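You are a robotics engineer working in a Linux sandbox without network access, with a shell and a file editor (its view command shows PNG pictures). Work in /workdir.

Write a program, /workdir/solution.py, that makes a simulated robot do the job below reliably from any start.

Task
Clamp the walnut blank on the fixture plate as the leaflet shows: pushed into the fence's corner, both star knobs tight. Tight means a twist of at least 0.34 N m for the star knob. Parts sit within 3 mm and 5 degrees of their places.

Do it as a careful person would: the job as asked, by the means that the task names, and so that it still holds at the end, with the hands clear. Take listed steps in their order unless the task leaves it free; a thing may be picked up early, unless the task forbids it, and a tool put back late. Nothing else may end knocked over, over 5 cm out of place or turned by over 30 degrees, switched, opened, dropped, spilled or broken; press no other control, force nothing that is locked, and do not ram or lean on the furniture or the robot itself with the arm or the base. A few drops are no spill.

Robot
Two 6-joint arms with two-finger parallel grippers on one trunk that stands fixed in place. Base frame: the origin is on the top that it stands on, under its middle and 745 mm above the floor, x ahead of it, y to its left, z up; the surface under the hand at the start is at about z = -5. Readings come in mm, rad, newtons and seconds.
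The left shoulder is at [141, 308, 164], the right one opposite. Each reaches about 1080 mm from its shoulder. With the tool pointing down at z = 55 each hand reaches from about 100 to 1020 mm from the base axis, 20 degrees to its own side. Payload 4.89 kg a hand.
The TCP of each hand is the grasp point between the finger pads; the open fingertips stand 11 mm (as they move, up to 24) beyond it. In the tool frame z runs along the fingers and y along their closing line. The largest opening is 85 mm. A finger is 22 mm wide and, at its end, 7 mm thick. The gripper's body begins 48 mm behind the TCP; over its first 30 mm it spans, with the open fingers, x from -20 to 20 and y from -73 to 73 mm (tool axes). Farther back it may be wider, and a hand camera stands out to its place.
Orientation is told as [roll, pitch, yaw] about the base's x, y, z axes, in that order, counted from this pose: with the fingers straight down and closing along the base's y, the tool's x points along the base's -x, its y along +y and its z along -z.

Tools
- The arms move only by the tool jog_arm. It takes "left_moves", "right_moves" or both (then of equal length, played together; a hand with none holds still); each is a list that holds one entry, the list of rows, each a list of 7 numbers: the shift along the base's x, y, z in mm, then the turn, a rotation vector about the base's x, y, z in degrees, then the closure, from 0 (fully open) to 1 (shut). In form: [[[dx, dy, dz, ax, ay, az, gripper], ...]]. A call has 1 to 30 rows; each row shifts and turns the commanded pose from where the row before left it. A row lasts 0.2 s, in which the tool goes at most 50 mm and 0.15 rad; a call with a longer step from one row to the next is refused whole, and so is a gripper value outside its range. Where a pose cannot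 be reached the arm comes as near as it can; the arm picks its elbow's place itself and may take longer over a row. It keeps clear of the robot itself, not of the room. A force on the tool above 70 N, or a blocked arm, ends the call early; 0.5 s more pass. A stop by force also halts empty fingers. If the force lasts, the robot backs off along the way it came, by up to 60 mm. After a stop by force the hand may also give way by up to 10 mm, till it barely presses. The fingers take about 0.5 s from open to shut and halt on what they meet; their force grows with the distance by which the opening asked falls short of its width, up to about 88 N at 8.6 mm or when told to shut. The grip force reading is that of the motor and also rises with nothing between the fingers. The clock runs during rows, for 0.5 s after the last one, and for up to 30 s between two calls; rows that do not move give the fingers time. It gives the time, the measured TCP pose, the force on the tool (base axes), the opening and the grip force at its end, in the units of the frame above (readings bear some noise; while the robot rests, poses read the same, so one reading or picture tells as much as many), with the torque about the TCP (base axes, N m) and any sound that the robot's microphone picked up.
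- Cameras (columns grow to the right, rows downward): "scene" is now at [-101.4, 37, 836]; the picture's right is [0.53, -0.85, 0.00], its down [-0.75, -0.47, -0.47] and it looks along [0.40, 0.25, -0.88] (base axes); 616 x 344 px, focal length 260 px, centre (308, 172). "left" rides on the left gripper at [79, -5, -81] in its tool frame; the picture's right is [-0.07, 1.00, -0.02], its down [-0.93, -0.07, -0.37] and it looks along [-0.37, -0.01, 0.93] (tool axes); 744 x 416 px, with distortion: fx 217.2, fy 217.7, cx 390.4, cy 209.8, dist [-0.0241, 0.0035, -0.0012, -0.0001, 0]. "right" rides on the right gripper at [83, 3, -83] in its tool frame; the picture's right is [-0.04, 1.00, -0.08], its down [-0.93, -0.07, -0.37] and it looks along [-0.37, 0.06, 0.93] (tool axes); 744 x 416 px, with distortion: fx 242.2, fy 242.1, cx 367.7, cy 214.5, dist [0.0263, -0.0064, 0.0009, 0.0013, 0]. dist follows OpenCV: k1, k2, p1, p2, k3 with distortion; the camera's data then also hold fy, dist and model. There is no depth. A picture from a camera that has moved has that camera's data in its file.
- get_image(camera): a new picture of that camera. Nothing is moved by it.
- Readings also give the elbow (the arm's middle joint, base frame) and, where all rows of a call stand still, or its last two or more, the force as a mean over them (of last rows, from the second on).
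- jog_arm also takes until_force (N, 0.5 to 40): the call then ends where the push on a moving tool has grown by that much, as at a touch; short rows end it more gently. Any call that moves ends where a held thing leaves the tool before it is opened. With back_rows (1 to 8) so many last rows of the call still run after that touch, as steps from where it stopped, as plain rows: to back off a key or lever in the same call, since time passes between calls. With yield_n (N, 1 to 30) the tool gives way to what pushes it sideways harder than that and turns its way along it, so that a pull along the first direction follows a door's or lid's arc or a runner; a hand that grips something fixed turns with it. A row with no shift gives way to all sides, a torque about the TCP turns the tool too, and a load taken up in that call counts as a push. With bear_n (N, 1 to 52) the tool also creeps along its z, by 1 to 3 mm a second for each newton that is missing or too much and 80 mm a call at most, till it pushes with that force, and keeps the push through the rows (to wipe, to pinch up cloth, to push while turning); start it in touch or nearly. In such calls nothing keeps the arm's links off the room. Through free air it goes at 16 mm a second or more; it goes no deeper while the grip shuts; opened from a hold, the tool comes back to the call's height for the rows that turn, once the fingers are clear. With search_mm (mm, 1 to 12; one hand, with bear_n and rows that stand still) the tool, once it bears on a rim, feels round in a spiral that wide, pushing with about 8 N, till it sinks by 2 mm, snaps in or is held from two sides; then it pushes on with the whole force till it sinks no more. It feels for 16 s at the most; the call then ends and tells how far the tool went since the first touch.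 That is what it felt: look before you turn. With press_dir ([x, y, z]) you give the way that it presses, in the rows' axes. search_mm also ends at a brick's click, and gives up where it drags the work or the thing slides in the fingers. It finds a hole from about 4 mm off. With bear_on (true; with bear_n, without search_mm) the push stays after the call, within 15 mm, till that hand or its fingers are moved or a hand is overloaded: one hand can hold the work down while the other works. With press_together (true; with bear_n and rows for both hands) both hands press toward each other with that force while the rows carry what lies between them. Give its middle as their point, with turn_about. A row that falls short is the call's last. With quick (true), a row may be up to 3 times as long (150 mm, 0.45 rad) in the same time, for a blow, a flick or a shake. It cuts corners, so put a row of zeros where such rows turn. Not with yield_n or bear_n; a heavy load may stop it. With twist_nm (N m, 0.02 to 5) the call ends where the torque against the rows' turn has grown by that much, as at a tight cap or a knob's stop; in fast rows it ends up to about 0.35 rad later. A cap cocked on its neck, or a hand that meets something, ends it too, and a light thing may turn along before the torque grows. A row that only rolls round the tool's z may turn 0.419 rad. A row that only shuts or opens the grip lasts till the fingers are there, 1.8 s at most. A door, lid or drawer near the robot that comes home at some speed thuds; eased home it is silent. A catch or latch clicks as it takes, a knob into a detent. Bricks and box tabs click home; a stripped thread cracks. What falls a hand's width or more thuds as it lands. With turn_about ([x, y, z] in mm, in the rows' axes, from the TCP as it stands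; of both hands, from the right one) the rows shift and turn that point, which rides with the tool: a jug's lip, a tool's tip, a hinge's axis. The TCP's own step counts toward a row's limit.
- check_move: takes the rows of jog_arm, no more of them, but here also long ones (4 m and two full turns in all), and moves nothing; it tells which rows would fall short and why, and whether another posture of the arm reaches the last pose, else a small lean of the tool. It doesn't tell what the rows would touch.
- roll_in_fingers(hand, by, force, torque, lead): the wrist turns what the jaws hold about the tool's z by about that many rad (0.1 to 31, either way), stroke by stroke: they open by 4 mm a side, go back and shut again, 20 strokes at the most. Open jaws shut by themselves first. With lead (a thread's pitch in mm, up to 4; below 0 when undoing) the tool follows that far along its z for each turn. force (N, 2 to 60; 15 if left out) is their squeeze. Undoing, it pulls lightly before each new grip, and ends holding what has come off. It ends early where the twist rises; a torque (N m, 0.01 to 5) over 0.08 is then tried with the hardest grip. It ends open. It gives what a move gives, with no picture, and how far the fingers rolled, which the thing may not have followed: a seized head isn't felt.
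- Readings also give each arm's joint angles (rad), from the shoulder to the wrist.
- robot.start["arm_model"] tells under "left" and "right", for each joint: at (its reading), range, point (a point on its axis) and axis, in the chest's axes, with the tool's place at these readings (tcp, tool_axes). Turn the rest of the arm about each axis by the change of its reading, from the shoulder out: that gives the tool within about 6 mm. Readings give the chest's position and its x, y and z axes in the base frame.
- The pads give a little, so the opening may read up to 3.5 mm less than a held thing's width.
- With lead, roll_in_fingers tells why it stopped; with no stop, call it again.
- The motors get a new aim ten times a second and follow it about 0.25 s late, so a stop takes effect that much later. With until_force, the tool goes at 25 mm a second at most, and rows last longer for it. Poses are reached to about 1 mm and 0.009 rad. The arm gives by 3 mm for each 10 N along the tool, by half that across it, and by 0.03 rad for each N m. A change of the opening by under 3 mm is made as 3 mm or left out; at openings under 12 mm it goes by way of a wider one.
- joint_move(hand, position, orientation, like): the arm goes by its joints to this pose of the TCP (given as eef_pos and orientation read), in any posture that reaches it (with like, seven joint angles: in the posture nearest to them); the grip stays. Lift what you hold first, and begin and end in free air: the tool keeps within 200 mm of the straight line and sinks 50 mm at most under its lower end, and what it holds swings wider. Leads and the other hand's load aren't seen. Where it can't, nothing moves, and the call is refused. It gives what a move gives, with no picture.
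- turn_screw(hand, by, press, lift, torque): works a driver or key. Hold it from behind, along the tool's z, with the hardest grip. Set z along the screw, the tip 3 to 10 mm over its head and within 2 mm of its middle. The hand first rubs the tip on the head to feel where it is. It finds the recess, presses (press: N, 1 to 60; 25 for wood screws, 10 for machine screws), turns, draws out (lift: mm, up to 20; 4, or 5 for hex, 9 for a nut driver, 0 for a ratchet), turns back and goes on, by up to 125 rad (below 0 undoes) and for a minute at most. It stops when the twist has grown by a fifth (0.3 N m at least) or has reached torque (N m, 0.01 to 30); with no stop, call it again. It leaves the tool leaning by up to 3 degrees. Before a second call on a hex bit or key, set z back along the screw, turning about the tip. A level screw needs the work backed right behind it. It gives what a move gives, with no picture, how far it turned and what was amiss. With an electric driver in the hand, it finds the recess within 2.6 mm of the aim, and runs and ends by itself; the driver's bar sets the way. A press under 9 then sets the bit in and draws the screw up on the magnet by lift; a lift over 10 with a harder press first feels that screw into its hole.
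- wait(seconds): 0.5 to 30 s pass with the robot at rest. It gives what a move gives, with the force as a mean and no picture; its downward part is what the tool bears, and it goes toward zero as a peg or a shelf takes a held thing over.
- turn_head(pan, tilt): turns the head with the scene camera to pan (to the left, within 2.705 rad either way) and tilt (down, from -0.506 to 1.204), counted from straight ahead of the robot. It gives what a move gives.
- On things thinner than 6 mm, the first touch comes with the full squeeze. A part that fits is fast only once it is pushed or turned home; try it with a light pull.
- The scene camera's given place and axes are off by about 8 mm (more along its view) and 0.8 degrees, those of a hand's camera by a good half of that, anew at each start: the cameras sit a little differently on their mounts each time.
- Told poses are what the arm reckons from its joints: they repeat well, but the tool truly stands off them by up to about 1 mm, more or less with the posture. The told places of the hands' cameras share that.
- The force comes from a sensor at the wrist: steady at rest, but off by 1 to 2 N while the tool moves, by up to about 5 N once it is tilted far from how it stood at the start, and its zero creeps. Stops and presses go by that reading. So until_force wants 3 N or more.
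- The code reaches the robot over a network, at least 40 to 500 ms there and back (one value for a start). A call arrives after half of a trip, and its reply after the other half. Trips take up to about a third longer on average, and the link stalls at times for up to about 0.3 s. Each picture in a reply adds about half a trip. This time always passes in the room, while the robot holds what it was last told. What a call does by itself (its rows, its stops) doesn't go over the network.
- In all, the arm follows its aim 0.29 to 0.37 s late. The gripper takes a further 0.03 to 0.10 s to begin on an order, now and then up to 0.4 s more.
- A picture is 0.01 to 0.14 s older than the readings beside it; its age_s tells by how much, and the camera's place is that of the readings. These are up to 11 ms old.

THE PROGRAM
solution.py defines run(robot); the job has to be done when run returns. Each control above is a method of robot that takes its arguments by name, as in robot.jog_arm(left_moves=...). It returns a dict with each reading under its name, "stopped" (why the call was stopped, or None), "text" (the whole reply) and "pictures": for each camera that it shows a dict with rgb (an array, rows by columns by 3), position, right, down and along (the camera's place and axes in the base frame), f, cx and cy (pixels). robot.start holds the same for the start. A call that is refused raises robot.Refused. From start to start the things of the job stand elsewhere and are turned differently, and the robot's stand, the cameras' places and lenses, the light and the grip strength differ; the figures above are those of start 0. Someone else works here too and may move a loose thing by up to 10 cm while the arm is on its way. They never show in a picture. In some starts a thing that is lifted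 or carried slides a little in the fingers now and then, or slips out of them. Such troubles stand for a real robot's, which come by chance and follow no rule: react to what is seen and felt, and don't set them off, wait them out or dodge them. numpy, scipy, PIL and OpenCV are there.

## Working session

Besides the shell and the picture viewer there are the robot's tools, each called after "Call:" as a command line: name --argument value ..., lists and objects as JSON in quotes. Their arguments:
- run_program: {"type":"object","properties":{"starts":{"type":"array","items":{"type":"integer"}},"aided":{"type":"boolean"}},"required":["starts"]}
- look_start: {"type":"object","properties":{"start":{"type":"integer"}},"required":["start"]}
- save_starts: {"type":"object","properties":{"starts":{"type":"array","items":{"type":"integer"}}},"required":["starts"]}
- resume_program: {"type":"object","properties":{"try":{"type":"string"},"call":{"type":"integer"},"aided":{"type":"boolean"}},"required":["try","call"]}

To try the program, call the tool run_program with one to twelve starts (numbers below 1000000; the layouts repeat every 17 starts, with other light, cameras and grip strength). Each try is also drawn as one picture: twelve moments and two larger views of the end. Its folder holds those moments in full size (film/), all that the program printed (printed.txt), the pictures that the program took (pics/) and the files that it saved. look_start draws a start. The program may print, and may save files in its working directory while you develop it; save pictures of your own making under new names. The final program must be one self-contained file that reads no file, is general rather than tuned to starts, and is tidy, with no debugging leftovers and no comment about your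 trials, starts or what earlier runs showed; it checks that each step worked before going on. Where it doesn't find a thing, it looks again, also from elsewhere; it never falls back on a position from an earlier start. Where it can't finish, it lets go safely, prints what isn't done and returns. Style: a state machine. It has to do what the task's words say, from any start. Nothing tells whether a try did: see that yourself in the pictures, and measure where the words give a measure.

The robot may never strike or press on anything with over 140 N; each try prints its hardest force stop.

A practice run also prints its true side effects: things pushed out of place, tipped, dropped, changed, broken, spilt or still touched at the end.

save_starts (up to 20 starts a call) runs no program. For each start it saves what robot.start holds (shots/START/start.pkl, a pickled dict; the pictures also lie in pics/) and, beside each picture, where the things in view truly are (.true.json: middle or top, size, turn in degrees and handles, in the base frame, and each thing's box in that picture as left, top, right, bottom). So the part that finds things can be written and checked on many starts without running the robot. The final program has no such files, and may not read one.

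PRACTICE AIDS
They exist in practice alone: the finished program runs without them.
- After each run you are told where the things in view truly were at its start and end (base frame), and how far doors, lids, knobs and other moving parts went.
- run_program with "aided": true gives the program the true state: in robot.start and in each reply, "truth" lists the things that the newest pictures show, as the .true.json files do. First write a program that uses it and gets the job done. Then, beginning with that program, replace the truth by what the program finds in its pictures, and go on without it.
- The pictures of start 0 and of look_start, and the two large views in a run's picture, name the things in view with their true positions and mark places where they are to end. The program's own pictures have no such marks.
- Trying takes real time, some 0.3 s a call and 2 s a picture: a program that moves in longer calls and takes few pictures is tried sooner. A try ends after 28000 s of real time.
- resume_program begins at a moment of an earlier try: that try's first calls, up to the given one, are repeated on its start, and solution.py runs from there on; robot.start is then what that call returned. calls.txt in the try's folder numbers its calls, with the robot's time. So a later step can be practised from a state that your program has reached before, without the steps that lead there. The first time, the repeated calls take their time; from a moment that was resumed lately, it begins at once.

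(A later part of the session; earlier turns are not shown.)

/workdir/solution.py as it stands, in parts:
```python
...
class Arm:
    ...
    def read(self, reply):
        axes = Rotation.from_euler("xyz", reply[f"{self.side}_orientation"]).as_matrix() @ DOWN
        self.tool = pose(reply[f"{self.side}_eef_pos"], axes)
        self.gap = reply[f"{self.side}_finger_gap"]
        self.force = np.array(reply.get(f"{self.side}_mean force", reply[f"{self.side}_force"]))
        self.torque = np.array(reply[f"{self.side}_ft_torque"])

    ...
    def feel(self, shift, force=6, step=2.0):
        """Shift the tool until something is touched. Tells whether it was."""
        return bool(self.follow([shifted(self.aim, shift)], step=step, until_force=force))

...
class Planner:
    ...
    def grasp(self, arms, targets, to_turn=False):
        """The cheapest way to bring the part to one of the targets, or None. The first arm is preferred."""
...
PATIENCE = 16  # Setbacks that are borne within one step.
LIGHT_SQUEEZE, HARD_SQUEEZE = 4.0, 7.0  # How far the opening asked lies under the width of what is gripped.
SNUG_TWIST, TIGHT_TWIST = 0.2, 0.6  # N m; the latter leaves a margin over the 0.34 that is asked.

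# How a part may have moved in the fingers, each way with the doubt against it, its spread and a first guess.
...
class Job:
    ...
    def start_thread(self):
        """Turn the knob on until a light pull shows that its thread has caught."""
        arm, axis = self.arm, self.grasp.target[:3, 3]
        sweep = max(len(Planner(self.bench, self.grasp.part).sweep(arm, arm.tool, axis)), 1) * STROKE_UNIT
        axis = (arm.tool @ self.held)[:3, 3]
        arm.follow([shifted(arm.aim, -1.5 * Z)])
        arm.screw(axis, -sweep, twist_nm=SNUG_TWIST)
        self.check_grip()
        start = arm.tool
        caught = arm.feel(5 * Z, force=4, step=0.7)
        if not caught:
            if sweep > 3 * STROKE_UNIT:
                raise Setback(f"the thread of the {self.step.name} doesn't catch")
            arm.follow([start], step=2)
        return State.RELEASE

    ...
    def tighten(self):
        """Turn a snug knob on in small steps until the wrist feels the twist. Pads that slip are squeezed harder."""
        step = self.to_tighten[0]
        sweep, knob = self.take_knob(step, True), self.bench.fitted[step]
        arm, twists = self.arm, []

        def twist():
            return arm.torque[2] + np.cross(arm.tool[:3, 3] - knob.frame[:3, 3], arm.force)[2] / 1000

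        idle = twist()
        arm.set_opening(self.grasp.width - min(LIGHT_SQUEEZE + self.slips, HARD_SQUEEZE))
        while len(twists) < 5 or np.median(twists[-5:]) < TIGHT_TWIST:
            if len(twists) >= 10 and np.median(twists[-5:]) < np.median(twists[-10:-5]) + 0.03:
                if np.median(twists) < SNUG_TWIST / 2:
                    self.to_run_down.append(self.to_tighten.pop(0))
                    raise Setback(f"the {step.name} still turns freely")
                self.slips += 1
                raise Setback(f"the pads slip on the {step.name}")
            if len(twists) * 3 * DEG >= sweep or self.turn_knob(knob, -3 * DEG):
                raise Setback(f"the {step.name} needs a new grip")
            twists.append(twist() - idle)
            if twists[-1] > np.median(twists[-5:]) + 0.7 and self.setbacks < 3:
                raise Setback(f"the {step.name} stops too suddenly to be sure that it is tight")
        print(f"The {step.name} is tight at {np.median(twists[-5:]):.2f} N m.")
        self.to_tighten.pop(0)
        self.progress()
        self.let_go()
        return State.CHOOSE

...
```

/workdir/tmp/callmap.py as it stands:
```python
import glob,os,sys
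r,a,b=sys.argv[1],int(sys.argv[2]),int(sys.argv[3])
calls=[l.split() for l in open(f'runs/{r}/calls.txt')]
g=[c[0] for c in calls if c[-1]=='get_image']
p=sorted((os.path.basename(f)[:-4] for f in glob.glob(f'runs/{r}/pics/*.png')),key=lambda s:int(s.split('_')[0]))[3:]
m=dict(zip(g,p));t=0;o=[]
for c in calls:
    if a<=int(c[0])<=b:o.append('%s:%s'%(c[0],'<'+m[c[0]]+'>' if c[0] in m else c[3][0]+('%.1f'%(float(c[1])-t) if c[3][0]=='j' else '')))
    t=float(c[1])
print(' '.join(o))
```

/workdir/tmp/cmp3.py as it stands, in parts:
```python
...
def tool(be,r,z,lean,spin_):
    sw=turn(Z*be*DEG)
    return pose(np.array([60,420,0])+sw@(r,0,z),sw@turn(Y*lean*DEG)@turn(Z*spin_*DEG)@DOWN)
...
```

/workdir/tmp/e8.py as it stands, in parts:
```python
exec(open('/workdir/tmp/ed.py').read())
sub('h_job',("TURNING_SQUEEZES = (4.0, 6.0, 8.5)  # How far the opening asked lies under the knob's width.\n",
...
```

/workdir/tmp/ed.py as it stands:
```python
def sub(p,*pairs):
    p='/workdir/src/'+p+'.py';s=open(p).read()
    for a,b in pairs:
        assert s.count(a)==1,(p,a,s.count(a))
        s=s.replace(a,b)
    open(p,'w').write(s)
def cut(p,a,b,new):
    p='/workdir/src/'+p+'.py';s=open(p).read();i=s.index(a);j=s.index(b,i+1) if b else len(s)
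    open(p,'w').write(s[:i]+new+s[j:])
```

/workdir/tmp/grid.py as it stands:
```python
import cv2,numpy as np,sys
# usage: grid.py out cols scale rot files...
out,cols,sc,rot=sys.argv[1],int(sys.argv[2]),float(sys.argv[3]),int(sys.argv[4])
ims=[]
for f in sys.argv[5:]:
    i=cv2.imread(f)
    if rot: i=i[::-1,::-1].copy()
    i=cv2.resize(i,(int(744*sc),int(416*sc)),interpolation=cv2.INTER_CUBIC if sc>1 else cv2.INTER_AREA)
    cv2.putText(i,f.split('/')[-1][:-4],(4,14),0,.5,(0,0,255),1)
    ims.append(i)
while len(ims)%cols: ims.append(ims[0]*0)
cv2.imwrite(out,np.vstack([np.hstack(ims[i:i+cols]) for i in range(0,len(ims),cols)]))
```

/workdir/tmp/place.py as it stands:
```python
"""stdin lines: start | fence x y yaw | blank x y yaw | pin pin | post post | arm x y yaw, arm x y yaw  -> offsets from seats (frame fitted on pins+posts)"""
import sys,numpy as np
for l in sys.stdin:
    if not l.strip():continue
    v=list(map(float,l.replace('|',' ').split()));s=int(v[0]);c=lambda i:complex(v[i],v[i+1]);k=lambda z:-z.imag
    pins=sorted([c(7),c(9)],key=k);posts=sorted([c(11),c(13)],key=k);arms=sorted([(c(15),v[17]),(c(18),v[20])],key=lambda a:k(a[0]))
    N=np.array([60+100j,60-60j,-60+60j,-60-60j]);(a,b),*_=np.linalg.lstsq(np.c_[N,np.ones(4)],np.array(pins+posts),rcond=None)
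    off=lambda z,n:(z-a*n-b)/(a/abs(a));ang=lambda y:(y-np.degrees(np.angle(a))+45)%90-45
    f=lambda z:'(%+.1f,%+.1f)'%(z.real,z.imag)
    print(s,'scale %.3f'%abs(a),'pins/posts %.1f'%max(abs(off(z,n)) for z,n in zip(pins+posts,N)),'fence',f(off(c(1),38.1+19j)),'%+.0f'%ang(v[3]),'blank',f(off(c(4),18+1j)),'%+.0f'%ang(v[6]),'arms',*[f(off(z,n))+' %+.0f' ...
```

```bash
cd /workdir && python3 - <<'E'
exec(open('/workdir/tmp/ed.py').read())
sub('h_job',
('caught = arm.feel(5 * Z, force=4, step=0.7)','caught = arm.feel(10 * Z, force=4, step=0.7) or arm.tool[2, 3] < start[2, 3] + 2'),
('''LIGHT_SQUEEZE, HARD_SQUEEZE = 4.0, 7.0  # How far the opening asked lies under the width of what is gripped.
SNUG_TWIST, TIGHT_TWIST = 0.2, 0.6  # N m; the latter leaves a margin over the 0.34 that is asked.
''','''LIGHT_SQUEEZE = 4.0  # How far the opening asked lies under the width of what is gripped.
SNUG_TWIST = 0.2  # N m

# By how often the pads have slipped: the squeeze, and the twist to be felt, with a margin over the 0.34 N m asked.
TIGHTENINGS = ((4, 0.6), (5, 0.6), (6, 0.6), (7, 0.55), (8, 0.5), (8, 0.45))
'''),
('''        arm, twists = self.arm, []
''','''        squeeze, enough = TIGHTENINGS[min(self.slips, len(TIGHTENINGS) - 1)]
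        arm, twists = self.arm, []
'''),
('self.grasp.width - min(LIGHT_SQUEEZE + self.slips, HARD_SQUEEZE)','self.grasp.width - squeeze'),
('< TIGHT_TWIST:','< enough:'))
E
(timeout 500 ./py tmp/sim.py 0 2 2>&1 | tail -2 | cut -c1-200); ./final; python3 tmp/lint.py; cp solution.py tmp/final_v4.py; diff tmp/final_v3.py solution.py; rm -rf tmp/src_ctx7; cp -r src tmp/src_ctx7
```

```text
2.0 14s
2227 lines
[]
undefined set()
[]
1700,1701c1700,1704
< LIGHT_SQUEEZE, HARD_SQUEEZE = 4.0, 7.0  # How far the opening asked lies under the width of what is gripped.
< SNUG_TWIST, TIGHT_TWIST = 0.2, 0.6  # N m; the latter leaves a margin over the 0.34 that is asked.
---
> LIGHT_SQUEEZE = 4.0  # How far the opening asked lies under the width of what is gripped.
> SNUG_TWIST = 0.2  # N m
> 
> # By how often the pads have slipped: the squeeze, and the twist to be felt, with a margin over the 0.34 N m asked.
> TIGHTENINGS = ((4, 0.6), (5, 0.6), (6, 0.6), (7, 0.55), (8, 0.5), (8, 0.45))
2011c2014
<         caught = arm.feel(5 * Z, force=4, step=0.7)
---
>         caught = arm.feel(10 * Z, force=4, step=0.7) or arm.tool[2, 3] < start[2, 3] + 2
2139a2143
>         squeeze, enough = TIGHTENINGS[min(self.slips, len(TIGHTENINGS) - 1)]
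2146,2147c2150,2151
<         arm.set_opening(self.grasp.width - min(LIGHT_SQUEEZE + self.slips, HARD_SQUEEZE))
<         while len(twists) < 5 or np.median(twists[-5:]) < TIGHT_TWIST:
---
>         arm.set_opening(self.grasp.width - squeeze)
>         while len(twists) < 5 or np.median(twists[-5:]) < enough:
```

Call:
run_program --starts '[5100,5102,5103,5105,5107,5109,5110,5113,5114,5115,5116,5108]'

```text
start 5100: the program ran to its end; ended at 1229 s after 620 calls; force stops 0; side effects: none; picture: runs/038_start5100/film.png
truly, at the start (base frame, mm): corner fence middle [498.0, 606.0, 0.0], turned -106.0 degrees; walnut blank middle [401.0, 698.0, 3.0], turned 83.0 degrees; locating pin middle [484.0, 181.0, 14.0], turned 125.0 degrees; heel post middle [46.0, 91.0, 15.0], turned 105.0 degrees; clamp arm middle [431.0, 203.0, -1.0], turned -38.0 degrees; thick washer middle [526.0, 414.0, 5.0], turned 168.0 degrees; locating pin middle [499.0, 64.0, 14.0], turned 31.0 degrees; heel post middle [489.0, 253.0, 15.0], turned -160.0 degrees; clamp arm middle [431.0, 113.0, -1.0], turned 66.0 degrees; thick washer middle [509.0, 336.0, 5.0], turned 168.0 degrees; star knob middle [328.0, 50.0, 6.0], turned 145.0 degrees; star knob middle [193.0, 361.0, 6.0], turned -165.0 degrees; red gear middle [310.0, -41.0, 12.0], turned 148.0 degrees; short spacer middle [371.0, -121.0, -2.0], turned 153.0 degrees; fixture leaflet middle [673.0, 341.0, 121.0], turned -102.0 degrees; short spacer middle [404.0, -155.0, -2.0], turned -149.0 degrees
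truly, at the end (base frame, mm): corner fence middle [405.0, 418.0, 19.0], turned -102.0 degrees; walnut blank middle [383.0, 405.0, 21.0], turned 78.0 degrees; locating pin middle [409.0, 342.0, 19.0], turned 153.0 degrees; heel post middle [300.0, 365.0, 22.0], turned 46.0 degrees; clamp arm middle [351.0, 469.0, 34.0], turned -102.0 degrees; thick washer middle [360.0, 467.0, 41.0], turned 78.0 degrees; locating pin middle [441.0, 487.0, 19.0], turned 93.0 degrees; heel post middle [324.0, 474.0, 22.0], turned -131.0 degrees; clamp arm middle [328.0, 359.0, 34.0], turned -102.0 degrees; thick washer middle [337.0, 358.0, 41.0], turned 80.0 degrees; star knob middle [359.0, 466.0, 55.0], turned 176.0 degrees; star knob middle [337.0, 359.0, 55.0], turned 60.0 degrees; green gear middle [200.0, -169.0, 10.0], turned -113.0 degrees; yellow gear middle [205.0, -63.0, 12.0], turned -143.0 degrees; white gear middle [148.0, -255.0, 5.0], turned 153.0 degrees; tall spacer middle [289.0, -121.0, 5.0], turned -164.0 degrees
TIGHTEN: the pads slip on the right star knob
The right star knob is tight at 0.60 N m.
TIGHTEN: the pads slip on the left star knob
TIGHTEN: the pads slip on the left star knob
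The left star knob is tight at 0.75 N m.

start 5102: the program ran to its end; ended at 1244 s after 592 calls; force stops 0; side effects: none; picture: runs/038_start5102/film.png
truly, at the start (base frame, mm): corner fence middle [456.0, 724.0, -4.0], turned -82.0 degrees; walnut blank middle [205.0, 600.0, -2.0], turned 76.0 degrees; heel post middle [435.0, 402.0, 11.0], turned -52.0 degrees; clamp arm middle [418.0, 269.0, -5.0], turned 106.0 degrees; thick washer middle [493.0, 467.0, 0.0], turned 174.0 degrees; heel post middle [347.0, 243.0, 11.0], turned 79.0 degrees; clamp arm middle [359.0, 161.0, -5.0], turned -105.0 degrees; thick washer middle [485.0, 387.0, 0.0], turned 174.0 degrees; star knob middle [168.0, 337.0, 2.0], turned -148.0 degrees; star knob middle [494.0, 151.0, 2.0], turned -124.0 degrees; fixture leaflet middle [638.0, 397.0, 116.0], turned -96.0 degrees; red gear middle [371.0, 33.0, 7.0], turned 178.0 degrees; short spacer middle [407.0, -97.0, -6.0], turned 160.0 degrees; tall spacer middle [332.0, -69.0, 0.0], turned -162.0 degrees; short spacer middle [433.0, -172.0, -6.0], turned 115.0 degrees; short spacer middle [385.0, -163.0, -6.0], turned -172.0 degrees
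truly, at the end (base frame, mm): corner fence middle [372.0, 457.0, 14.0], turned -96.0 degrees; walnut blank middle [352.0, 442.0, 17.0], turned 84.0 degrees; locating pin middle [385.0, 382.0, 14.0], turned 18.0 degrees; heel post middle [274.0, 393.0, 17.0], turned -83.0 degrees; clamp arm middle [302.0, 391.0, 30.0], turned -96.0 degrees; thick washer middle [310.0, 390.0, 37.0], turned 86.0 degrees; locating pin middle [400.0, 530.0, 14.0], turned -34.0 degrees; heel post middle [285.0, 504.0, 17.0], turned 108.0 degrees; clamp arm middle [313.0, 501.0, 30.0], turned -95.0 degrees; star knob middle [309.0, 389.0, 51.0], turned 170.0 degrees; star knob middle [321.0, 501.0, 51.0], turned 141.0 degrees; green gear middle [221.0, -159.0, 7.0], turned -49.0 degrees; yellow gear middle [241.0, -31.0, 5.0], turned -151.0 degrees; white gear middle [217.0, -276.0, 0.0], turned 169.0 degrees; tall spacer middle [299.0, -162.0, 0.0], turned 159.0 degrees; tall spacer middle [305.0, -114.0, 0.0], turned 176.0 degrees
The right star knob is tight at 0.62 N m.
The left star knob is tight at 0.61 N m.

start 5103: the program ran to its end; ended at 1167 s after 607 calls; force stops 0; side effects: none; picture: runs/038_start5103/film.png
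truly, at the start (base frame, mm): corner fence middle [376.0, 775.0, 4.0], turned -61.0 degrees; walnut blank middle [180.0, 829.0, 7.0], turned 66.0 degrees; locating pin middle [195.0, 518.0, 18.0], turned 87.0 degrees; heel post middle [358.0, 214.0, 19.0], turned 148.0 degrees; clamp arm middle [437.0, 354.0, 3.0], turned -121.0 degrees; thick washer middle [510.0, 546.0, 8.0], turned 177.0 degrees; locating pin middle [156.0, 363.0, 18.0], turned -59.0 degrees; heel post middle [370.0, 311.0, 19.0], turned 83.0 degrees; clamp arm middle [401.0, 216.0, 3.0], turned 17.0 degrees; thick washer middle [505.0, 466.0, 8.0], turned 177.0 degrees; star knob middle [206.0, 192.0, 10.0], turned -13.0 degrees; star knob middle [460.0, 163.0, 10.0], turned -5.0 degrees; red gear middle [426.0, 81.0, 15.0], turned 134.0 degrees; tall spacer middle [388.0, 23.0, 8.0], turned -168.0 degrees; tall spacer middle [415.0, -17.0, 8.0], turned -161.0 degrees; yellow gear middle [271.0, 81.0, 14.0], turned -176.0 degrees
truly, at the end (base frame, mm): corner fence middle [390.0, 532.0, 23.0], turned -93.0 degrees; walnut blank middle [370.0, 516.0, 25.0], turned 87.0 degrees; locating pin middle [415.0, 606.0, 23.0], turned -91.0 degrees; heel post middle [293.0, 463.0, 25.0], turned 172.0 degrees; clamp arm middle [322.0, 462.0, 38.0], turned -93.0 degrees; thick washer middle [330.0, 461.0, 45.0], turned 87.0 degrees; locating pin middle [406.0, 456.0, 23.0], turned -115.0 degrees; heel post middle [300.0, 576.0, 25.0], turned 103.0 degrees; clamp arm middle [328.0, 575.0, 38.0], turned -93.0 degrees; thick washer middle [337.0, 574.0, 45.0], turned 86.0 degrees; star knob middle [329.0, 461.0, 59.0], turned 157.0 degrees; star knob middle [337.0, 574.0, 59.0], turned 118.0 degrees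; white gear middle [251.0, -175.0, 7.0], turned -141.0 degrees; fixture leaflet middle [648.0, 454.0, 141.0], turned -92.0 degrees; green gear middle [265.0, -22.0, 15.0], turned -114.0 degrees; yellow gear middle [271.0, 81.0, 14.0], turned -176.0 degrees
PICK: the right clamp arm isn't between the fingers
The right star knob is tight at 0.64 N m.
The left star knob is tight at 0.68 N m.

start 5105: the program ran to its end; ended at 1059 s after 573 calls; force stops 0; side effects: none; picture: runs/038_start5105/film.png
truly, at the start (base frame, mm): corner fence middle [210.0, 815.0, -4.0], turned -128.0 degrees; walnut blank middle [447.0, 789.0, -1.0], turned -61.0 degrees; locating pin middle [491.0, 471.0, 10.0], turned -4.0 degrees; heel post middle [587.0, 154.0, 11.0], turned -144.0 degrees; clamp arm middle [233.0, 431.0, -5.0], turned -160.0 degrees; thick washer middle [538.0, 509.0, 1.0], turned 173.0 degrees; locating pin middle [538.0, 161.0, 10.0], turned 131.0 degrees; heel post middle [214.0, 511.0, 11.0], turned 159.0 degrees; clamp arm middle [477.0, 231.0, -5.0], turned -121.0 degrees; thick washer middle [528.0, 429.0, 1.0], turned 173.0 degrees; star knob middle [482.0, 333.0, 2.0], turned 7.0 degrees; star knob middle [270.0, 114.0, 2.0], turned -138.0 degrees; red gear middle [377.0, 81.0, 5.0], turned 155.0 degrees; tall spacer middle [402.0, 8.0, 0.0], turned 165.0 degrees; short spacer middle [441.0, -21.0, -6.0], turned 165.0 degrees; yellow gear middle [328.0, -21.0, 5.0], turned 174.0 degrees
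truly, at the end (base frame, mm): corner fence middle [419.0, 502.0, 15.0], turned -97.0 degrees; walnut blank middle [398.0, 487.0, 18.0], turned -97.0 degrees; locating pin middle [430.0, 424.0, 15.0], turned 8.0 degrees; heel post middle [330.0, 552.0, 18.0], turned -114.0 degrees; clamp arm middle [343.0, 435.0, 31.0], turned -96.0 degrees; locating pin middle [449.0, 577.0, 15.0], turned -172.0 degrees; heel post middle [315.0, 438.0, 18.0], turned 121.0 degrees; clamp arm middle [358.0, 549.0, 31.0], turned -97.0 degrees; star knob middle [355.0, 434.0, 53.0], turned 33.0 degrees; star knob middle [369.0, 547.0, 53.0], turned -47.0 degrees; white gear middle [213.0, -195.0, 0.0], turned -179.0 degrees; green gear middle [218.0, -97.0, 7.0], turned -34.0 degrees; tall spacer middle [343.0, -133.0, 0.0], turned 147.0 degrees; yellow gear middle [328.0, -21.0, 5.0], turned 174.0 degrees; tall spacer middle [404.0, -147.0, 0.0], turned -137.0 degrees; gear board middle [346.0, -346.0, 22.0], turned -110.0 degrees
TIGHTEN: the pads slip on the right star knob
The right star knob is tight at 0.82 N m.
The left star knob is tight at 0.62 N m.

start 5107: the program ran to its end; ended at 1728 s after 846 calls; force stops 0; side effects: none; picture: runs/038_start5107/film.png
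truly, at the start (base frame, mm): corner fence middle [337.0, 352.0, -3.0], turned -68.0 degrees; walnut blank middle [137.0, 262.0, 0.0], turned -116.0 degrees; heel post middle [274.0, -84.0, 12.0], turned 74.0 degrees; clamp arm middle [413.0, -104.0, -4.0], turned 85.0 degrees; thick washer middle [456.0, 130.0, 2.0], turned -170.0 degrees; locating pin middle [331.0, -268.0, 11.0], turned -144.0 degrees; heel post middle [133.0, -251.0, 12.0], turned -14.0 degrees; clamp arm middle [583.0, -143.0, -4.0], turned 81.0 degrees; thick washer middle [470.0, 52.0, 2.0], turned -170.0 degrees; star knob middle [243.0, -375.0, 3.0], turned 94.0 degrees; star knob middle [497.0, -160.0, 3.0], turned -34.0 degrees; fixture leaflet middle [608.0, 141.0, 130.0], turned -82.0 degrees; red gear middle [501.0, -351.0, 8.0], turned 140.0 degrees; short spacer middle [513.0, -433.0, -5.0], turned -116.0 degrees; short spacer middle [558.0, -454.0, -5.0], turned -147.0 degrees; tall spacer middle [444.0, -449.0, 1.0], turned -146.0 degrees
truly, at the end (base frame, mm): corner fence middle [344.0, 88.0, 16.0], turned -80.0 degrees; walnut blank middle [328.0, 68.0, 19.0], turned -80.0 degrees; locating pin middle [377.0, 18.0, 16.0], turned 175.0 degrees; heel post middle [265.0, -2.0, 19.0], turned 71.0 degrees; clamp arm middle [272.0, 114.0, 32.0], turned -79.0 degrees; thick washer middle [282.0, 116.0, 39.0], turned 100.0 degrees; locating pin middle [350.0, 167.0, 16.0], turned -95.0 degrees; heel post middle [245.0, 109.0, 19.0], turned 166.0 degrees; clamp arm middle [293.0, 3.0, 32.0], turned -79.0 degrees; star knob middle [301.0, 3.0, 53.0], turned -138.0 degrees; star knob middle [283.0, 116.0, 53.0], turned 13.0 degrees
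INSERT: the right arm was held up: stopped in row 7 (right hand): the held thing left the tool; the commanded pose is now the measured one
RECOVER: the left locating pin slipped out
CARRY: the right arm was held up: stopped in row 8 (right hand): the held thing left the tool; the commanded pose is now the measured one
RECOVER: the left heel post slipped out
DRAG: the left heel post had to be drawn clear
DRAG: the left heel post had to be drawn clear
APPROACH: the left heel post isn't where it was
APPROACH: the left heel post isn't where it was
INSERT: the left heel post doesn't go home
INSERT: the left heel post doesn't go home
INSERT: the left heel post doesn't go home
SET_ASIDE: the left heel post had to be set aside
INSERT: the right heel post doesn't go home
TIGHTEN: the pads slip on the right star knob
The right star knob is tight at 0.80 N m.
TIGHTEN: the pads slip on the left star knob
The left star knob is tight at 0.73 N m.

start 5109: the program ran to its end; ended at 1753 s after 814 calls; force stops 0; side effects: none; picture: runs/038_start5109/film.png
truly, at the start (base frame, mm): corner fence middle [361.0, 704.0, -1.0], turned -97.0 degrees; walnut blank middle [157.0, 683.0, 2.0], turned -17.0 degrees; locating pin middle [136.0, 316.0, 14.0], turned -68.0 degrees; heel post middle [463.0, 96.0, 15.0], turned 73.0 degrees; clamp arm middle [352.0, 197.0, -2.0], turned -29.0 degrees; thick washer middle [393.0, 436.0, 4.0], turned 176.0 degrees; heel post middle [321.0, 27.0, 15.0], turned -157.0 degrees; clamp arm middle [294.0, 145.0, -2.0], turned 50.0 degrees; thick washer middle [388.0, 356.0, 4.0], turned 176.0 degrees; star knob middle [-63.0, 332.0, 6.0], turned -51.0 degrees; star knob middle [156.0, 14.0, 6.0], turned -158.0 degrees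; fixture leaflet middle [532.0, 450.0, 117.0], turned -89.0 degrees; short spacer middle [368.0, -146.0, -3.0], turned 174.0 degrees; red gear middle [299.0, -47.0, 10.0], turned 146.0 degrees; short spacer middle [323.0, -183.0, -3.0], turned 143.0 degrees
truly, at the end (base frame, mm): corner fence middle [274.0, 422.0, 18.0], turned -94.0 degrees; walnut blank middle [253.0, 406.0, 21.0], turned -94.0 degrees; locating pin middle [290.0, 345.0, 18.0], turned -115.0 degrees; heel post middle [175.0, 352.0, 21.0], turned -105.0 degrees; clamp arm middle [210.0, 465.0, 35.0], turned -93.0 degrees; thick washer middle [213.0, 350.0, 42.0], turned -95.0 degrees; locating pin middle [300.0, 498.0, 18.0], turned -117.0 degrees; heel post middle [182.0, 467.0, 21.0], turned 98.0 degrees; clamp arm middle [203.0, 351.0, 35.0], turned -93.0 degrees; thick washer middle [220.0, 465.0, 42.0], turned -73.0 degrees; star knob middle [214.0, 349.0, 56.0], turned -43.0 degrees; star knob middle [221.0, 463.0, 56.0], turned -47.0 degrees; yellow gear middle [141.0, -86.0, 11.0], turned -119.0 degrees; green gear middle [116.0, -193.0, 10.0], turned -100.0 degrees; tall spacer middle [247.0, -155.0, 4.0], turned 169.0 degrees; tall spacer middle [252.0, -109.0, 4.0], turned -177.0 degrees
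CARRY: the left arm was held up: stopped in row 15 (left hand): the held thing left the tool; the commanded pose is now the measured one
RECOVER: the blank slipped out
RECHECK: the blank isn't seen in its place
The right star knob is tight at 0.64 N m.
TIGHTEN: the pads slip on the left star knob
The left star knob is tight at 0.63 N m.

start 5110: the program ran to its end; ended at 1304 s after 636 calls; force stops 0; side effects: none; picture: runs/038_start5110/film.png
truly, at the start (base frame, mm): corner fence middle [357.0, 318.0, 3.0], turned -105.0 degrees; walnut blank middle [194.0, 283.0, 6.0], turned -139.0 degrees; heel post middle [186.0, -124.0, 18.0], turned -81.0 degrees; clamp arm middle [343.0, -118.0, 2.0], turned -100.0 degrees; thick washer middle [467.0, 89.0, 7.0], turned -178.0 degrees; heel post middle [362.0, -226.0, 18.0], turned -63.0 degrees; clamp arm middle [440.0, -159.0, 2.0], turned 166.0 degrees; thick washer middle [470.0, 9.0, 7.0], turned -178.0 degrees; star knob middle [344.0, -288.0, 9.0], turned 133.0 degrees; fixture leaflet middle [635.0, 49.0, 134.0], turned -90.0 degrees; red gear middle [460.0, -400.0, 12.0], turned 174.0 degrees; short spacer middle [461.0, -467.0, 1.0], turned 169.0 degrees; short spacer middle [461.0, -523.0, 1.0], turned -162.0 degrees; yellow gear middle [346.0, -415.0, 13.0], turned -122.0 degrees; tall spacer middle [373.0, -479.0, 7.0], turned 175.0 degrees
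truly, at the end (base frame, mm): corner fence middle [350.0, 64.0, 22.0], turned -88.0 degrees; walnut blank middle [331.0, 46.0, 25.0], turned -88.0 degrees; locating pin middle [373.0, -11.0, 22.0], turned -103.0 degrees; heel post middle [258.0, -15.0, 25.0], turned -80.0 degrees; clamp arm middle [287.0, -13.0, 38.0], turned -88.0 degrees; thick washer middle [297.0, -13.0, 45.0], turned 94.0 degrees; locating pin middle [368.0, 142.0, 22.0], turned 26.0 degrees; heel post middle [254.0, 100.0, 25.0], turned -47.0 degrees; clamp arm middle [283.0, 101.0, 38.0], turned -88.0 degrees; star knob middle [291.0, 102.0, 59.0], turned 159.0 degrees; star knob middle [295.0, -15.0, 59.0], turned -127.0 degrees
The right star knob is tight at 0.60 N m.
The left star knob is tight at 0.61 N m.

start 5113: the program ran to its end; ended at 1352 s after 592 calls; force stops 0; side effects: none; picture: runs/038_start5113/film.png
truly, at the start (base frame, mm): corner fence middle [411.0, 445.0, 0.0], turned -92.0 degrees; walnut blank middle [95.0, 265.0, 3.0], turned 47.0 degrees; locating pin middle [212.0, 59.0, 14.0], turned -130.0 degrees; heel post middle [427.0, 30.0, 15.0], turned -144.0 degrees; clamp arm middle [236.0, -171.0, -1.0], turned -174.0 degrees; thick washer middle [486.0, 221.0, 5.0], turned 175.0 degrees; heel post middle [197.0, -112.0, 15.0], turned -31.0 degrees; clamp arm middle [481.0, -9.0, -1.0], turned -2.0 degrees; thick washer middle [479.0, 141.0, 5.0], turned 175.0 degrees; star knob middle [390.0, -168.0, 6.0], turned 9.0 degrees; star knob middle [113.0, -23.0, 6.0], turned 32.0 degrees; fixture leaflet middle [616.0, 93.0, 118.0], turned -95.0 degrees; red gear middle [337.0, -247.0, 11.0], turned 177.0 degrees
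truly, at the end (base frame, mm): corner fence middle [367.0, 211.0, 19.0], turned -95.0 degrees; walnut blank middle [346.0, 195.0, 22.0], turned 85.0 degrees; locating pin middle [381.0, 133.0, 19.0], turned -110.0 degrees; heel post middle [266.0, 143.0, 22.0], turned -142.0 degrees; clamp arm middle [305.0, 256.0, 35.0], turned -95.0 degrees; thick washer middle [304.0, 139.0, 43.0], turned -94.0 degrees; locating pin middle [395.0, 286.0, 19.0], turned -50.0 degrees; heel post middle [277.0, 258.0, 22.0], turned -56.0 degrees; clamp arm middle [295.0, 141.0, 35.0], turned -95.0 degrees; thick washer middle [314.0, 255.0, 43.0], turned -94.0 degrees; star knob middle [315.0, 253.0, 57.0], turned -53.0 degrees; star knob middle [304.0, 141.0, 57.0], turned 74.0 degrees; yellow gear middle [255.0, -267.0, 9.0], turned -110.0 degrees; fixture leaflet middle [616.0, 93.0, 118.0], turned -95.0 degrees; green gear middle [260.0, -373.0, 9.0], turned -104.0 degrees
The right star knob is tight at 0.66 N m.
The left star knob is tight at 0.67 N m.

start 5114: the program ran to its end; ended at 1194 s after 616 calls; force stops 0; side effects: none; picture: runs/038_start5114/film.png
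truly, at the start (base frame, mm): corner fence middle [354.0, 685.0, 1.0], turned -65.0 degrees; walnut blank middle [513.0, 610.0, 4.0], turned 60.0 degrees; locating pin middle [417.0, 203.0, 15.0], turned -46.0 degrees; heel post middle [287.0, 511.0, 16.0], turned 5.0 degrees; clamp arm middle [398.0, 135.0, 0.0], turned 49.0 degrees; thick washer middle [555.0, 384.0, 5.0], turned 165.0 degrees; locating pin middle [523.0, 242.0, 15.0], turned -71.0 degrees; heel post middle [100.0, 144.0, 16.0], turned -20.0 degrees; clamp arm middle [445.0, 45.0, 0.0], turned 138.0 degrees; thick washer middle [534.0, 306.0, 5.0], turned 165.0 degrees; star knob middle [479.0, 175.0, 7.0], turned -99.0 degrees; star knob middle [363.0, 51.0, 7.0], turned 107.0 degrees; red gear middle [396.0, -35.0, 10.0], turned 168.0 degrees; short spacer middle [346.0, -143.0, -1.0], turned 158.0 degrees; tall spacer middle [281.0, -126.0, 4.0], turned -169.0 degrees; short spacer middle [415.0, -210.0, -1.0], turned -155.0 degrees
truly, at the end (base frame, mm): corner fence middle [436.0, 393.0, 20.0], turned -105.0 degrees; walnut blank middle [412.0, 381.0, 23.0], turned 75.0 degrees; locating pin middle [476.0, 464.0, 20.0], turned -2.0 degrees; heel post middle [324.0, 343.0, 23.0], turned -18.0 degrees; clamp arm middle [382.0, 448.0, 36.0], turned -104.0 degrees; thick washer middle [391.0, 446.0, 44.0], turned 97.0 degrees; locating pin middle [437.0, 314.0, 20.0], turned -60.0 degrees; heel post middle [353.0, 455.0, 23.0], turned 43.0 degrees; clamp arm middle [351.0, 335.0, 36.0], turned -106.0 degrees; thick washer middle [362.0, 333.0, 44.0], turned 67.0 degrees; star knob middle [362.0, 332.0, 58.0], turned -32.0 degrees; star knob middle [390.0, 444.0, 58.0], turned -104.0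 degrees; green gear middle [192.0, -150.0, 12.0], turned -106.0 degrees; white gear middle [119.0, -255.0, 4.0], turned 164.0 degrees; yellow gear middle [206.0, -35.0, 10.0], turned -155.0 degrees; tall spacer middle [281.0, -126.0, 4.0], turned -169.0 degrees
INSERT: the left clamp arm doesn't go home
The right star knob is tight at 0.62 N m.
The left star knob is tight at 0.64 N m.

start 5115: the program ran to its end; ended at 1376 s after 656 calls; force stops 0; side effects: none; picture: runs/038_start5115/film.png
truly, at the start (base frame, mm): corner fence middle [208.0, 438.0, -3.0], turned -53.0 degrees; walnut blank middle [-11.0, 248.0, 0.0], turned -46.0 degrees; locating pin middle [274.0, 334.0, 12.0], turned 53.0 degrees; heel post middle [281.0, 41.0, 13.0], turned -13.0 degrees; clamp arm middle [360.0, 63.0, -4.0], turned -86.0 degrees; thick washer middle [332.0, 251.0, 2.0], turned -176.0 degrees; heel post middle [244.0, -20.0, 2.0], turned 96.0 degrees; clamp arm middle [345.0, -54.0, -4.0], turned -79.0 degrees; thick washer middle [339.0, 172.0, 2.0], turned -176.0 degrees; star knob middle [-30.0, 123.0, 3.0], turned 170.0 degrees; star knob middle [122.0, -157.0, 3.0], turned -171.0 degrees; fixture leaflet middle [465.0, 323.0, 115.0], turned -80.0 degrees; red gear middle [262.0, -199.0, 8.0], turned 161.0 degrees; short spacer middle [367.0, -284.0, -5.0], turned 173.0 degrees
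truly, at the end (base frame, mm): corner fence middle [217.0, 222.0, 17.0], turned -86.0 degrees; walnut blank middle [199.0, 203.0, 19.0], turned -86.0 degrees; locating pin middle [244.0, 146.0, 17.0], turned 108.0 degrees; heel post middle [118.0, 253.0, 19.0], turned 114.0 degrees; clamp arm middle [157.0, 140.0, 33.0], turned -85.0 degrees; locating pin middle [232.0, 301.0, 17.0], turned -33.0 degrees; heel post middle [127.0, 137.0, 19.0], turned 65.0 degrees; clamp arm middle [147.0, 256.0, 33.0], turned -85.0 degrees; thick washer middle [157.0, 257.0, 40.0], turned 97.0 degrees; star knob middle [166.0, 138.0, 55.0], turned -113.0 degrees; star knob middle [157.0, 255.0, 55.0], turned -85.0 degrees; yellow gear middle [147.0, -260.0, 8.0], turned -168.0 degrees; red gear middle [262.0, -199.0, 8.0], turned 161.0 degrees; tall spacer middle [258.0, -322.0, 2.0], turned -158.0 degrees; green gear middle [186.0, -389.0, 7.0], turned -61.0 degrees; tall spacer middle [294.0, -355.0, 2.0], turned -170.0 degrees
APPROACH: the right arm has no free way
APPROACH: the right arm has no free way
PICK: the fingers met something on their way down
APPROACH: the left arm has no free way
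START_THREAD: the thread of the right star knob doesn't catch
The right star knob is tight at 0.66 N m.
The left star knob is tight at 0.62 N m.

start 5116: the program ran to its end; ended at 1475 s after 793 calls; force stops 0; side effects: none; picture: runs/038_start5116/film.png
truly, at the start (base frame, mm): corner fence middle [387.0, 644.0, 0.0], turned -113.0 degrees; walnut blank middle [227.0, 643.0, 3.0], turned -142.0 degrees; locating pin middle [392.0, 123.0, 14.0], turned -71.0 degrees; clamp arm middle [465.0, 43.0, -1.0], turned -21.0 degrees; thick washer middle [487.0, 373.0, 5.0], turned 169.0 degrees; heel post middle [331.0, 178.0, 15.0], turned 180.0 degrees; clamp arm middle [357.0, 62.0, -1.0], turned -101.0 degrees; thick washer middle [472.0, 294.0, 5.0], turned 169.0 degrees; star knob middle [431.0, 182.0, 6.0], turned -81.0 degrees; star knob middle [263.0, 29.0, 6.0], turned 75.0 degrees; fixture leaflet middle [623.0, 324.0, 129.0], turned -101.0 degrees; red gear middle [342.0, -34.0, 10.0], turned -157.0 degrees
truly, at the end (base frame, mm): corner fence middle [367.0, 374.0, 18.0], turned -101.0 degrees; walnut blank middle [345.0, 361.0, 21.0], turned -101.0 degrees; locating pin middle [372.0, 298.0, 18.0], turned -56.0 degrees; heel post middle [262.0, 319.0, 21.0], turned 30.0 degrees; clamp arm middle [290.0, 314.0, 34.0], turned -100.0 degrees; thick washer middle [320.0, 421.0, 41.0], turned 79.0 degrees; locating pin middle [400.0, 444.0, 18.0], turned 64.0 degrees; heel post middle [284.0, 428.0, 21.0], turned 154.0 degrees; clamp arm middle [311.0, 423.0, 34.0], turned -100.0 degrees; thick washer middle [299.0, 312.0, 41.0], turned 81.0 degrees; star knob middle [300.0, 313.0, 55.0], turned 54.0 degrees; star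 knob middle [321.0, 422.0, 55.0], turned 27.0 degrees; fixture leaflet middle [623.0, 324.0, 129.0], turned -101.0 degrees; green gear middle [200.0, -220.0, 11.0], turned -101.0 degrees; yellow gear middle [242.0, -87.0, 10.0], turned -100.0 degrees; tall spacer middle [266.0, -165.0, 5.0], turned 177.0 degrees
PICK: the fence isn't between the fingers
INSERT: the right arm was held up: stopped in row 12 (right hand): the held thing left the tool; the commanded pose is now the measured one
RECOVER: the right heel post slipped out
START_THREAD: the thread of the right star knob doesn't catch
START_THREAD: the thread of the right star knob doesn't catch
START_THREAD: the thread of the right star knob doesn't catch
SET_ASIDE: the right star knob had to be set aside
START_THREAD: the thread of the right star knob doesn't catch
START_THREAD: the thread of the right star knob doesn't catch
START_THREAD: the thread of the right star knob doesn't catch
SET_ASIDE: the right star knob had to be set aside
TIGHTEN: the pads slip on the right star knob
The right star knob is tight at 0.87 N m.
The left star knob is tight at 0.62 N m.

start 5108: the program ran to its end; ended at 1199 s after 608 calls; force stops 0; side effects: none; picture: runs/038_start5108/film.png
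truly, at the start (base frame, mm): corner fence middle [424.0, 353.0, -1.0], turned -87.0 degrees; walnut blank middle [142.0, 239.0, 2.0], turned 36.0 degrees; locating pin middle [406.0, -351.0, 13.0], turned -58.0 degrees; heel post middle [225.0, 34.0, 14.0], turned 41.0 degrees; clamp arm middle [364.0, -304.0, -2.0], turned 138.0 degrees; thick washer middle [502.0, 75.0, 4.0], turned 175.0 degrees; locating pin middle [542.0, -243.0, 13.0], turned -2.0 degrees; heel post middle [139.0, -284.0, 14.0], turned -116.0 degrees; clamp arm middle [86.0, -177.0, -2.0], turned 149.0 degrees; thick washer middle [495.0, -4.0, 4.0], turned 175.0 degrees; star knob middle [207.0, -119.0, 5.0], turned 26.0 degrees; star knob middle [362.0, -210.0, 5.0], turned -38.0 degrees; fixture leaflet middle [643.0, 32.0, 135.0], turned -95.0 degrees; red gear middle [366.0, -389.0, 8.0], turned 135.0 degrees; tall spacer middle [336.0, -479.0, 2.0], turned -143.0 degrees; short spacer middle [411.0, -515.0, -3.0], turned -149.0 degrees
truly, at the end (base frame, mm): corner fence middle [383.0, 65.0, 18.0], turned -95.0 degrees; walnut blank middle [362.0, 49.0, 21.0], turned 85.0 degrees; locating pin middle [410.0, 140.0, 18.0], turned -20.0 degrees; heel post middle [292.0, 112.0, 21.0], turned 51.0 degrees; clamp arm middle [311.0, -5.0, 34.0], turned -94.0 degrees; thick washer middle [330.0, 108.0, 41.0], turned -94.0 degrees; locating pin middle [396.0, -13.0, 18.0], turned -50.0 degrees; heel post middle [282.0, -3.0, 21.0], turned -50.0 degrees; clamp arm middle [321.0, 110.0, 34.0], turned -94.0 degrees; star knob middle [331.0, 108.0, 56.0], turned -6.0 degrees; star knob middle [319.0, -7.0, 56.0], turned -136.0 degrees; red gear middle [366.0, -389.0, 8.0], turned 135.0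 degrees; yellow gear middle [249.0, -445.0, 8.0], turned -163.0 degrees; tall spacer middle [336.0, -479.0, 2.0], turned -143.0 degrees
The right star knob is tight at 0.69 N m.
The left star knob is tight at 0.62 N m.
```

```bash
cd /workdir; python3 tmp/place.py <<'E'
5100 405 418 -102 383 405 78 409 342 441 487 300 365 324 474 351 469 -102 328 359 -102
5102 372 457 -96 352 442 84 385 382 400 530 274 393 285 504 302 391 -96 313 501 -95
5103 390 532 -93 370 516 87 415 606 406 456 293 463 300 576 322 462 -93 328 575 -93
5105 419 502 -97 398 487 -97 430 424 449 577 330 552 315 438 343 435 -96 358 549 -97
5107 344 88 -80 328 68 -80 377 18 350 167 265 -2 245 109 272 114 -79 293 3 -79
5109 274 422 -94 253 406 -94 290 345 300 498 175 352 182 467 210 465 -93 203 351 -93
5110 350 64 -88 331 46 -88 373 -11 368 142 258 -15 254 100 287 -13 -88 283 101 -88
5113 367 211 -95 346 195 85 381 133 395 286 266 143 277 258 305 256 -95 295 141 -95
5114 436 393 -105 412 381 75 476 464 437 314 324 343 353 455 382 448 -104 351 335 -106
5115 217 222 -86 199 203 -86 244 146 232 301 118 253 127 137 157 140 -85 147 256 -85
5116 367 374 -101 345 361 -101 372 298 400 444 262 319 284 428 290 314 -100 311 423 -100
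5108 383 65 -95 362 49 85 410 140 396 -13 292 112 282 -3 311 -5 -94 321 110 -94
E
F=""; for d in runs/038_start*; do F="$F $d/pics/$(ls $d/pics | grep png | sort -n | tail -1)"; done; python3 tmp/grid.py tmp/a.png 3 0.8 0 $F; python3 tmp/callmap.py 038_start5116 505 690
```

```text
5100 scale 0.929 pins/posts 0.4 fence (+0.1,+0.4) +0 blank (-0.0,-0.3) +0 arms (-0.3,+0.6) +0 (+0.6,-0.2) +0
5102 scale 0.930 pins/posts 0.1 fence (-0.1,-0.1) -0 blank (+0.2,-0.2) -0 arms (+0.2,-0.3) +1 (+0.2,+0.8) -0
5103 scale 0.941 pins/posts 0.3 fence (+0.1,+0.5) +1 blank (+0.1,+0.3) +1 arms (-0.3,+1.0) +1 (+0.7,+0.8) +1
5105 scale 0.962 pins/posts 0.7 fence (+0.5,+0.2) +0 blank (+0.9,+0.1) +0 arms (-0.2,-0.1) +0 (-1.2,+0.4) +1
5107 scale 0.946 pins/posts 0.4 fence (+0.8,+0.1) -0 blank (+0.5,+0.2) -0 arms (-1.0,-0.3) +1 (-0.1,+0.2) +1
5109 scale 0.961 pins/posts 0.3 fence (+0.2,+0.2) -0 blank (-0.5,+0.2) -0 arms (-1.0,-0.3) +1 (-0.8,+0.7) +1
5110 scale 0.959 pins/posts 0.2 fence (+0.5,+0.1) +0 blank (+0.2,+0.0) +0 arms (+0.1,+0.1) +0 (+0.3,+1.0) +0
5113 scale 0.961 pins/posts 0.3 fence (-0.1,+0.7) +0 blank (-0.2,+0.2) +0 arms (-0.4,+0.5) +0 (+0.0,+0.4) +0
5114 scale 0.970 pins/posts 0.5 fence (+0.6,-0.1) -1 blank (-0.2,-0.2) -1 arms (+0.6,-0.1) +0 (-1.2,-0.9) -2
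5115 scale 0.974 pins/posts 0.4 fence (+0.5,+1.1) -0 blank (+0.7,+1.1) -0 arms (-0.3,+0.5) +1 (+0.7,+0.9) +1
5116 scale 0.929 pins/posts 0.6 fence (+1.1,+0.5) -0 blank (+0.6,+0.2) -0 arms (+0.1,-0.1) +1 (+0.1,+0.3) +1
5108 scale 0.959 pins/posts 0.4 fence (+0.8,+0.7) +0 blank (+0.6,+0.2) +0 arms (+0.3,+0.7) +1 (+0.6,+0.4) +1
505:j6.8 506:j1.6 507:w 508:<559_left> 509:j2.7 510:w 511:<562_left> 512:j1.3 513:j1.9 514:j0.9 515:j6.8 516:j1.6 517:j3.7 518:c 519:j1.6 520:c 521:j4.9 522:w 523:<575_left> 524:j5.8 525:j3.6 526:j1.4 527:c 528:j2.4 529:j1.2 530:c 531:j1.9 532:w 533:<585_left> 534:c 535:j4.6 536:w 537:<589_left> 538:c 539:j1.2 540:c 541:j3.8 542:w 543:<595_left> 544:c 545:j2.8 546:w 547:<599_left> 548:c 549:j2.2 550:w 551:<604_left> 552:j5.5 553:w 554:<607_left> 555:j1.4 556:c 557:j2.5 558:c 559:j3.0 560:w 561:<614_left> 562:j2.6 563:w 564:<617_left> 565:j1.2 566:j1.7 567:j1.0 568:j6.8 569:j1.6 570:j3.8 571:c 572:j1.6 573:c 574:j6.8 575:j1.6 576:w 577:<630_left> 578:j3.0 579:w 580:<634_left> 581:j1.5 582:j2.0 583:j1.0 584:j7.0 585:j1.5 586:j3.8 587:c 588:j1.6 589:c 590:j6.8 591:j1.6 592:w 593:<647_left> 594:j2.6 595:w 596:<650_left> 597:j1.2 598:j2.1 599:j0.9 600:j6.8 601:j1.6 602:j3.7 603:c 604:j1.5 605:c 606:j5.1 607:w 608:<663_left> 609:j5.5 610:j3.5 611:j1.4 612:c 613:j2.4 614:j1.2 615:c 616:j2.0 617:w 618:<673_left> 619:c 620:j3.6 621:w 622:<677_left> 623:c 624:j1.2 625:c 626:j2.2 627:w 628:<683_left> 629:c 630:j4.6 631:w 632:<687_left> 633:c 634:j2.2 635:w 636:<691_left> 637:j5.4 638:w 639:<694_left> 640:j1.1 641:j1.8 642:c 643:j2.6 644:c 645:j3.8 646:w 647:<703_left> 648:j2.6 649:w 650:<706_left> 651:j1.2 652:j2.0 653:j0.9 654:j6.8 655:j1.6 656:j1.4 657:j1.3 658:c 659:j1.5 660:w 661:<717_left> 662:c 663:j6.8 664:j1.5 665:w 666:<722_left> 667:j2.8 668:j1.6 669:j6.8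 670:j1.5 671:j1.8 672:j6.8 673:j1.9 674:j1.4 675:j6.9 676:j1.5 677:j1.8 678:j6.8 679:j1.9 680:j1.6 681:j6.8 682:j1.6 683:j1.3 684:j6.8 685:j2.0 686:j1.7 687:j6.8 688:j2.4 689:j2.3 690:j6.7
```

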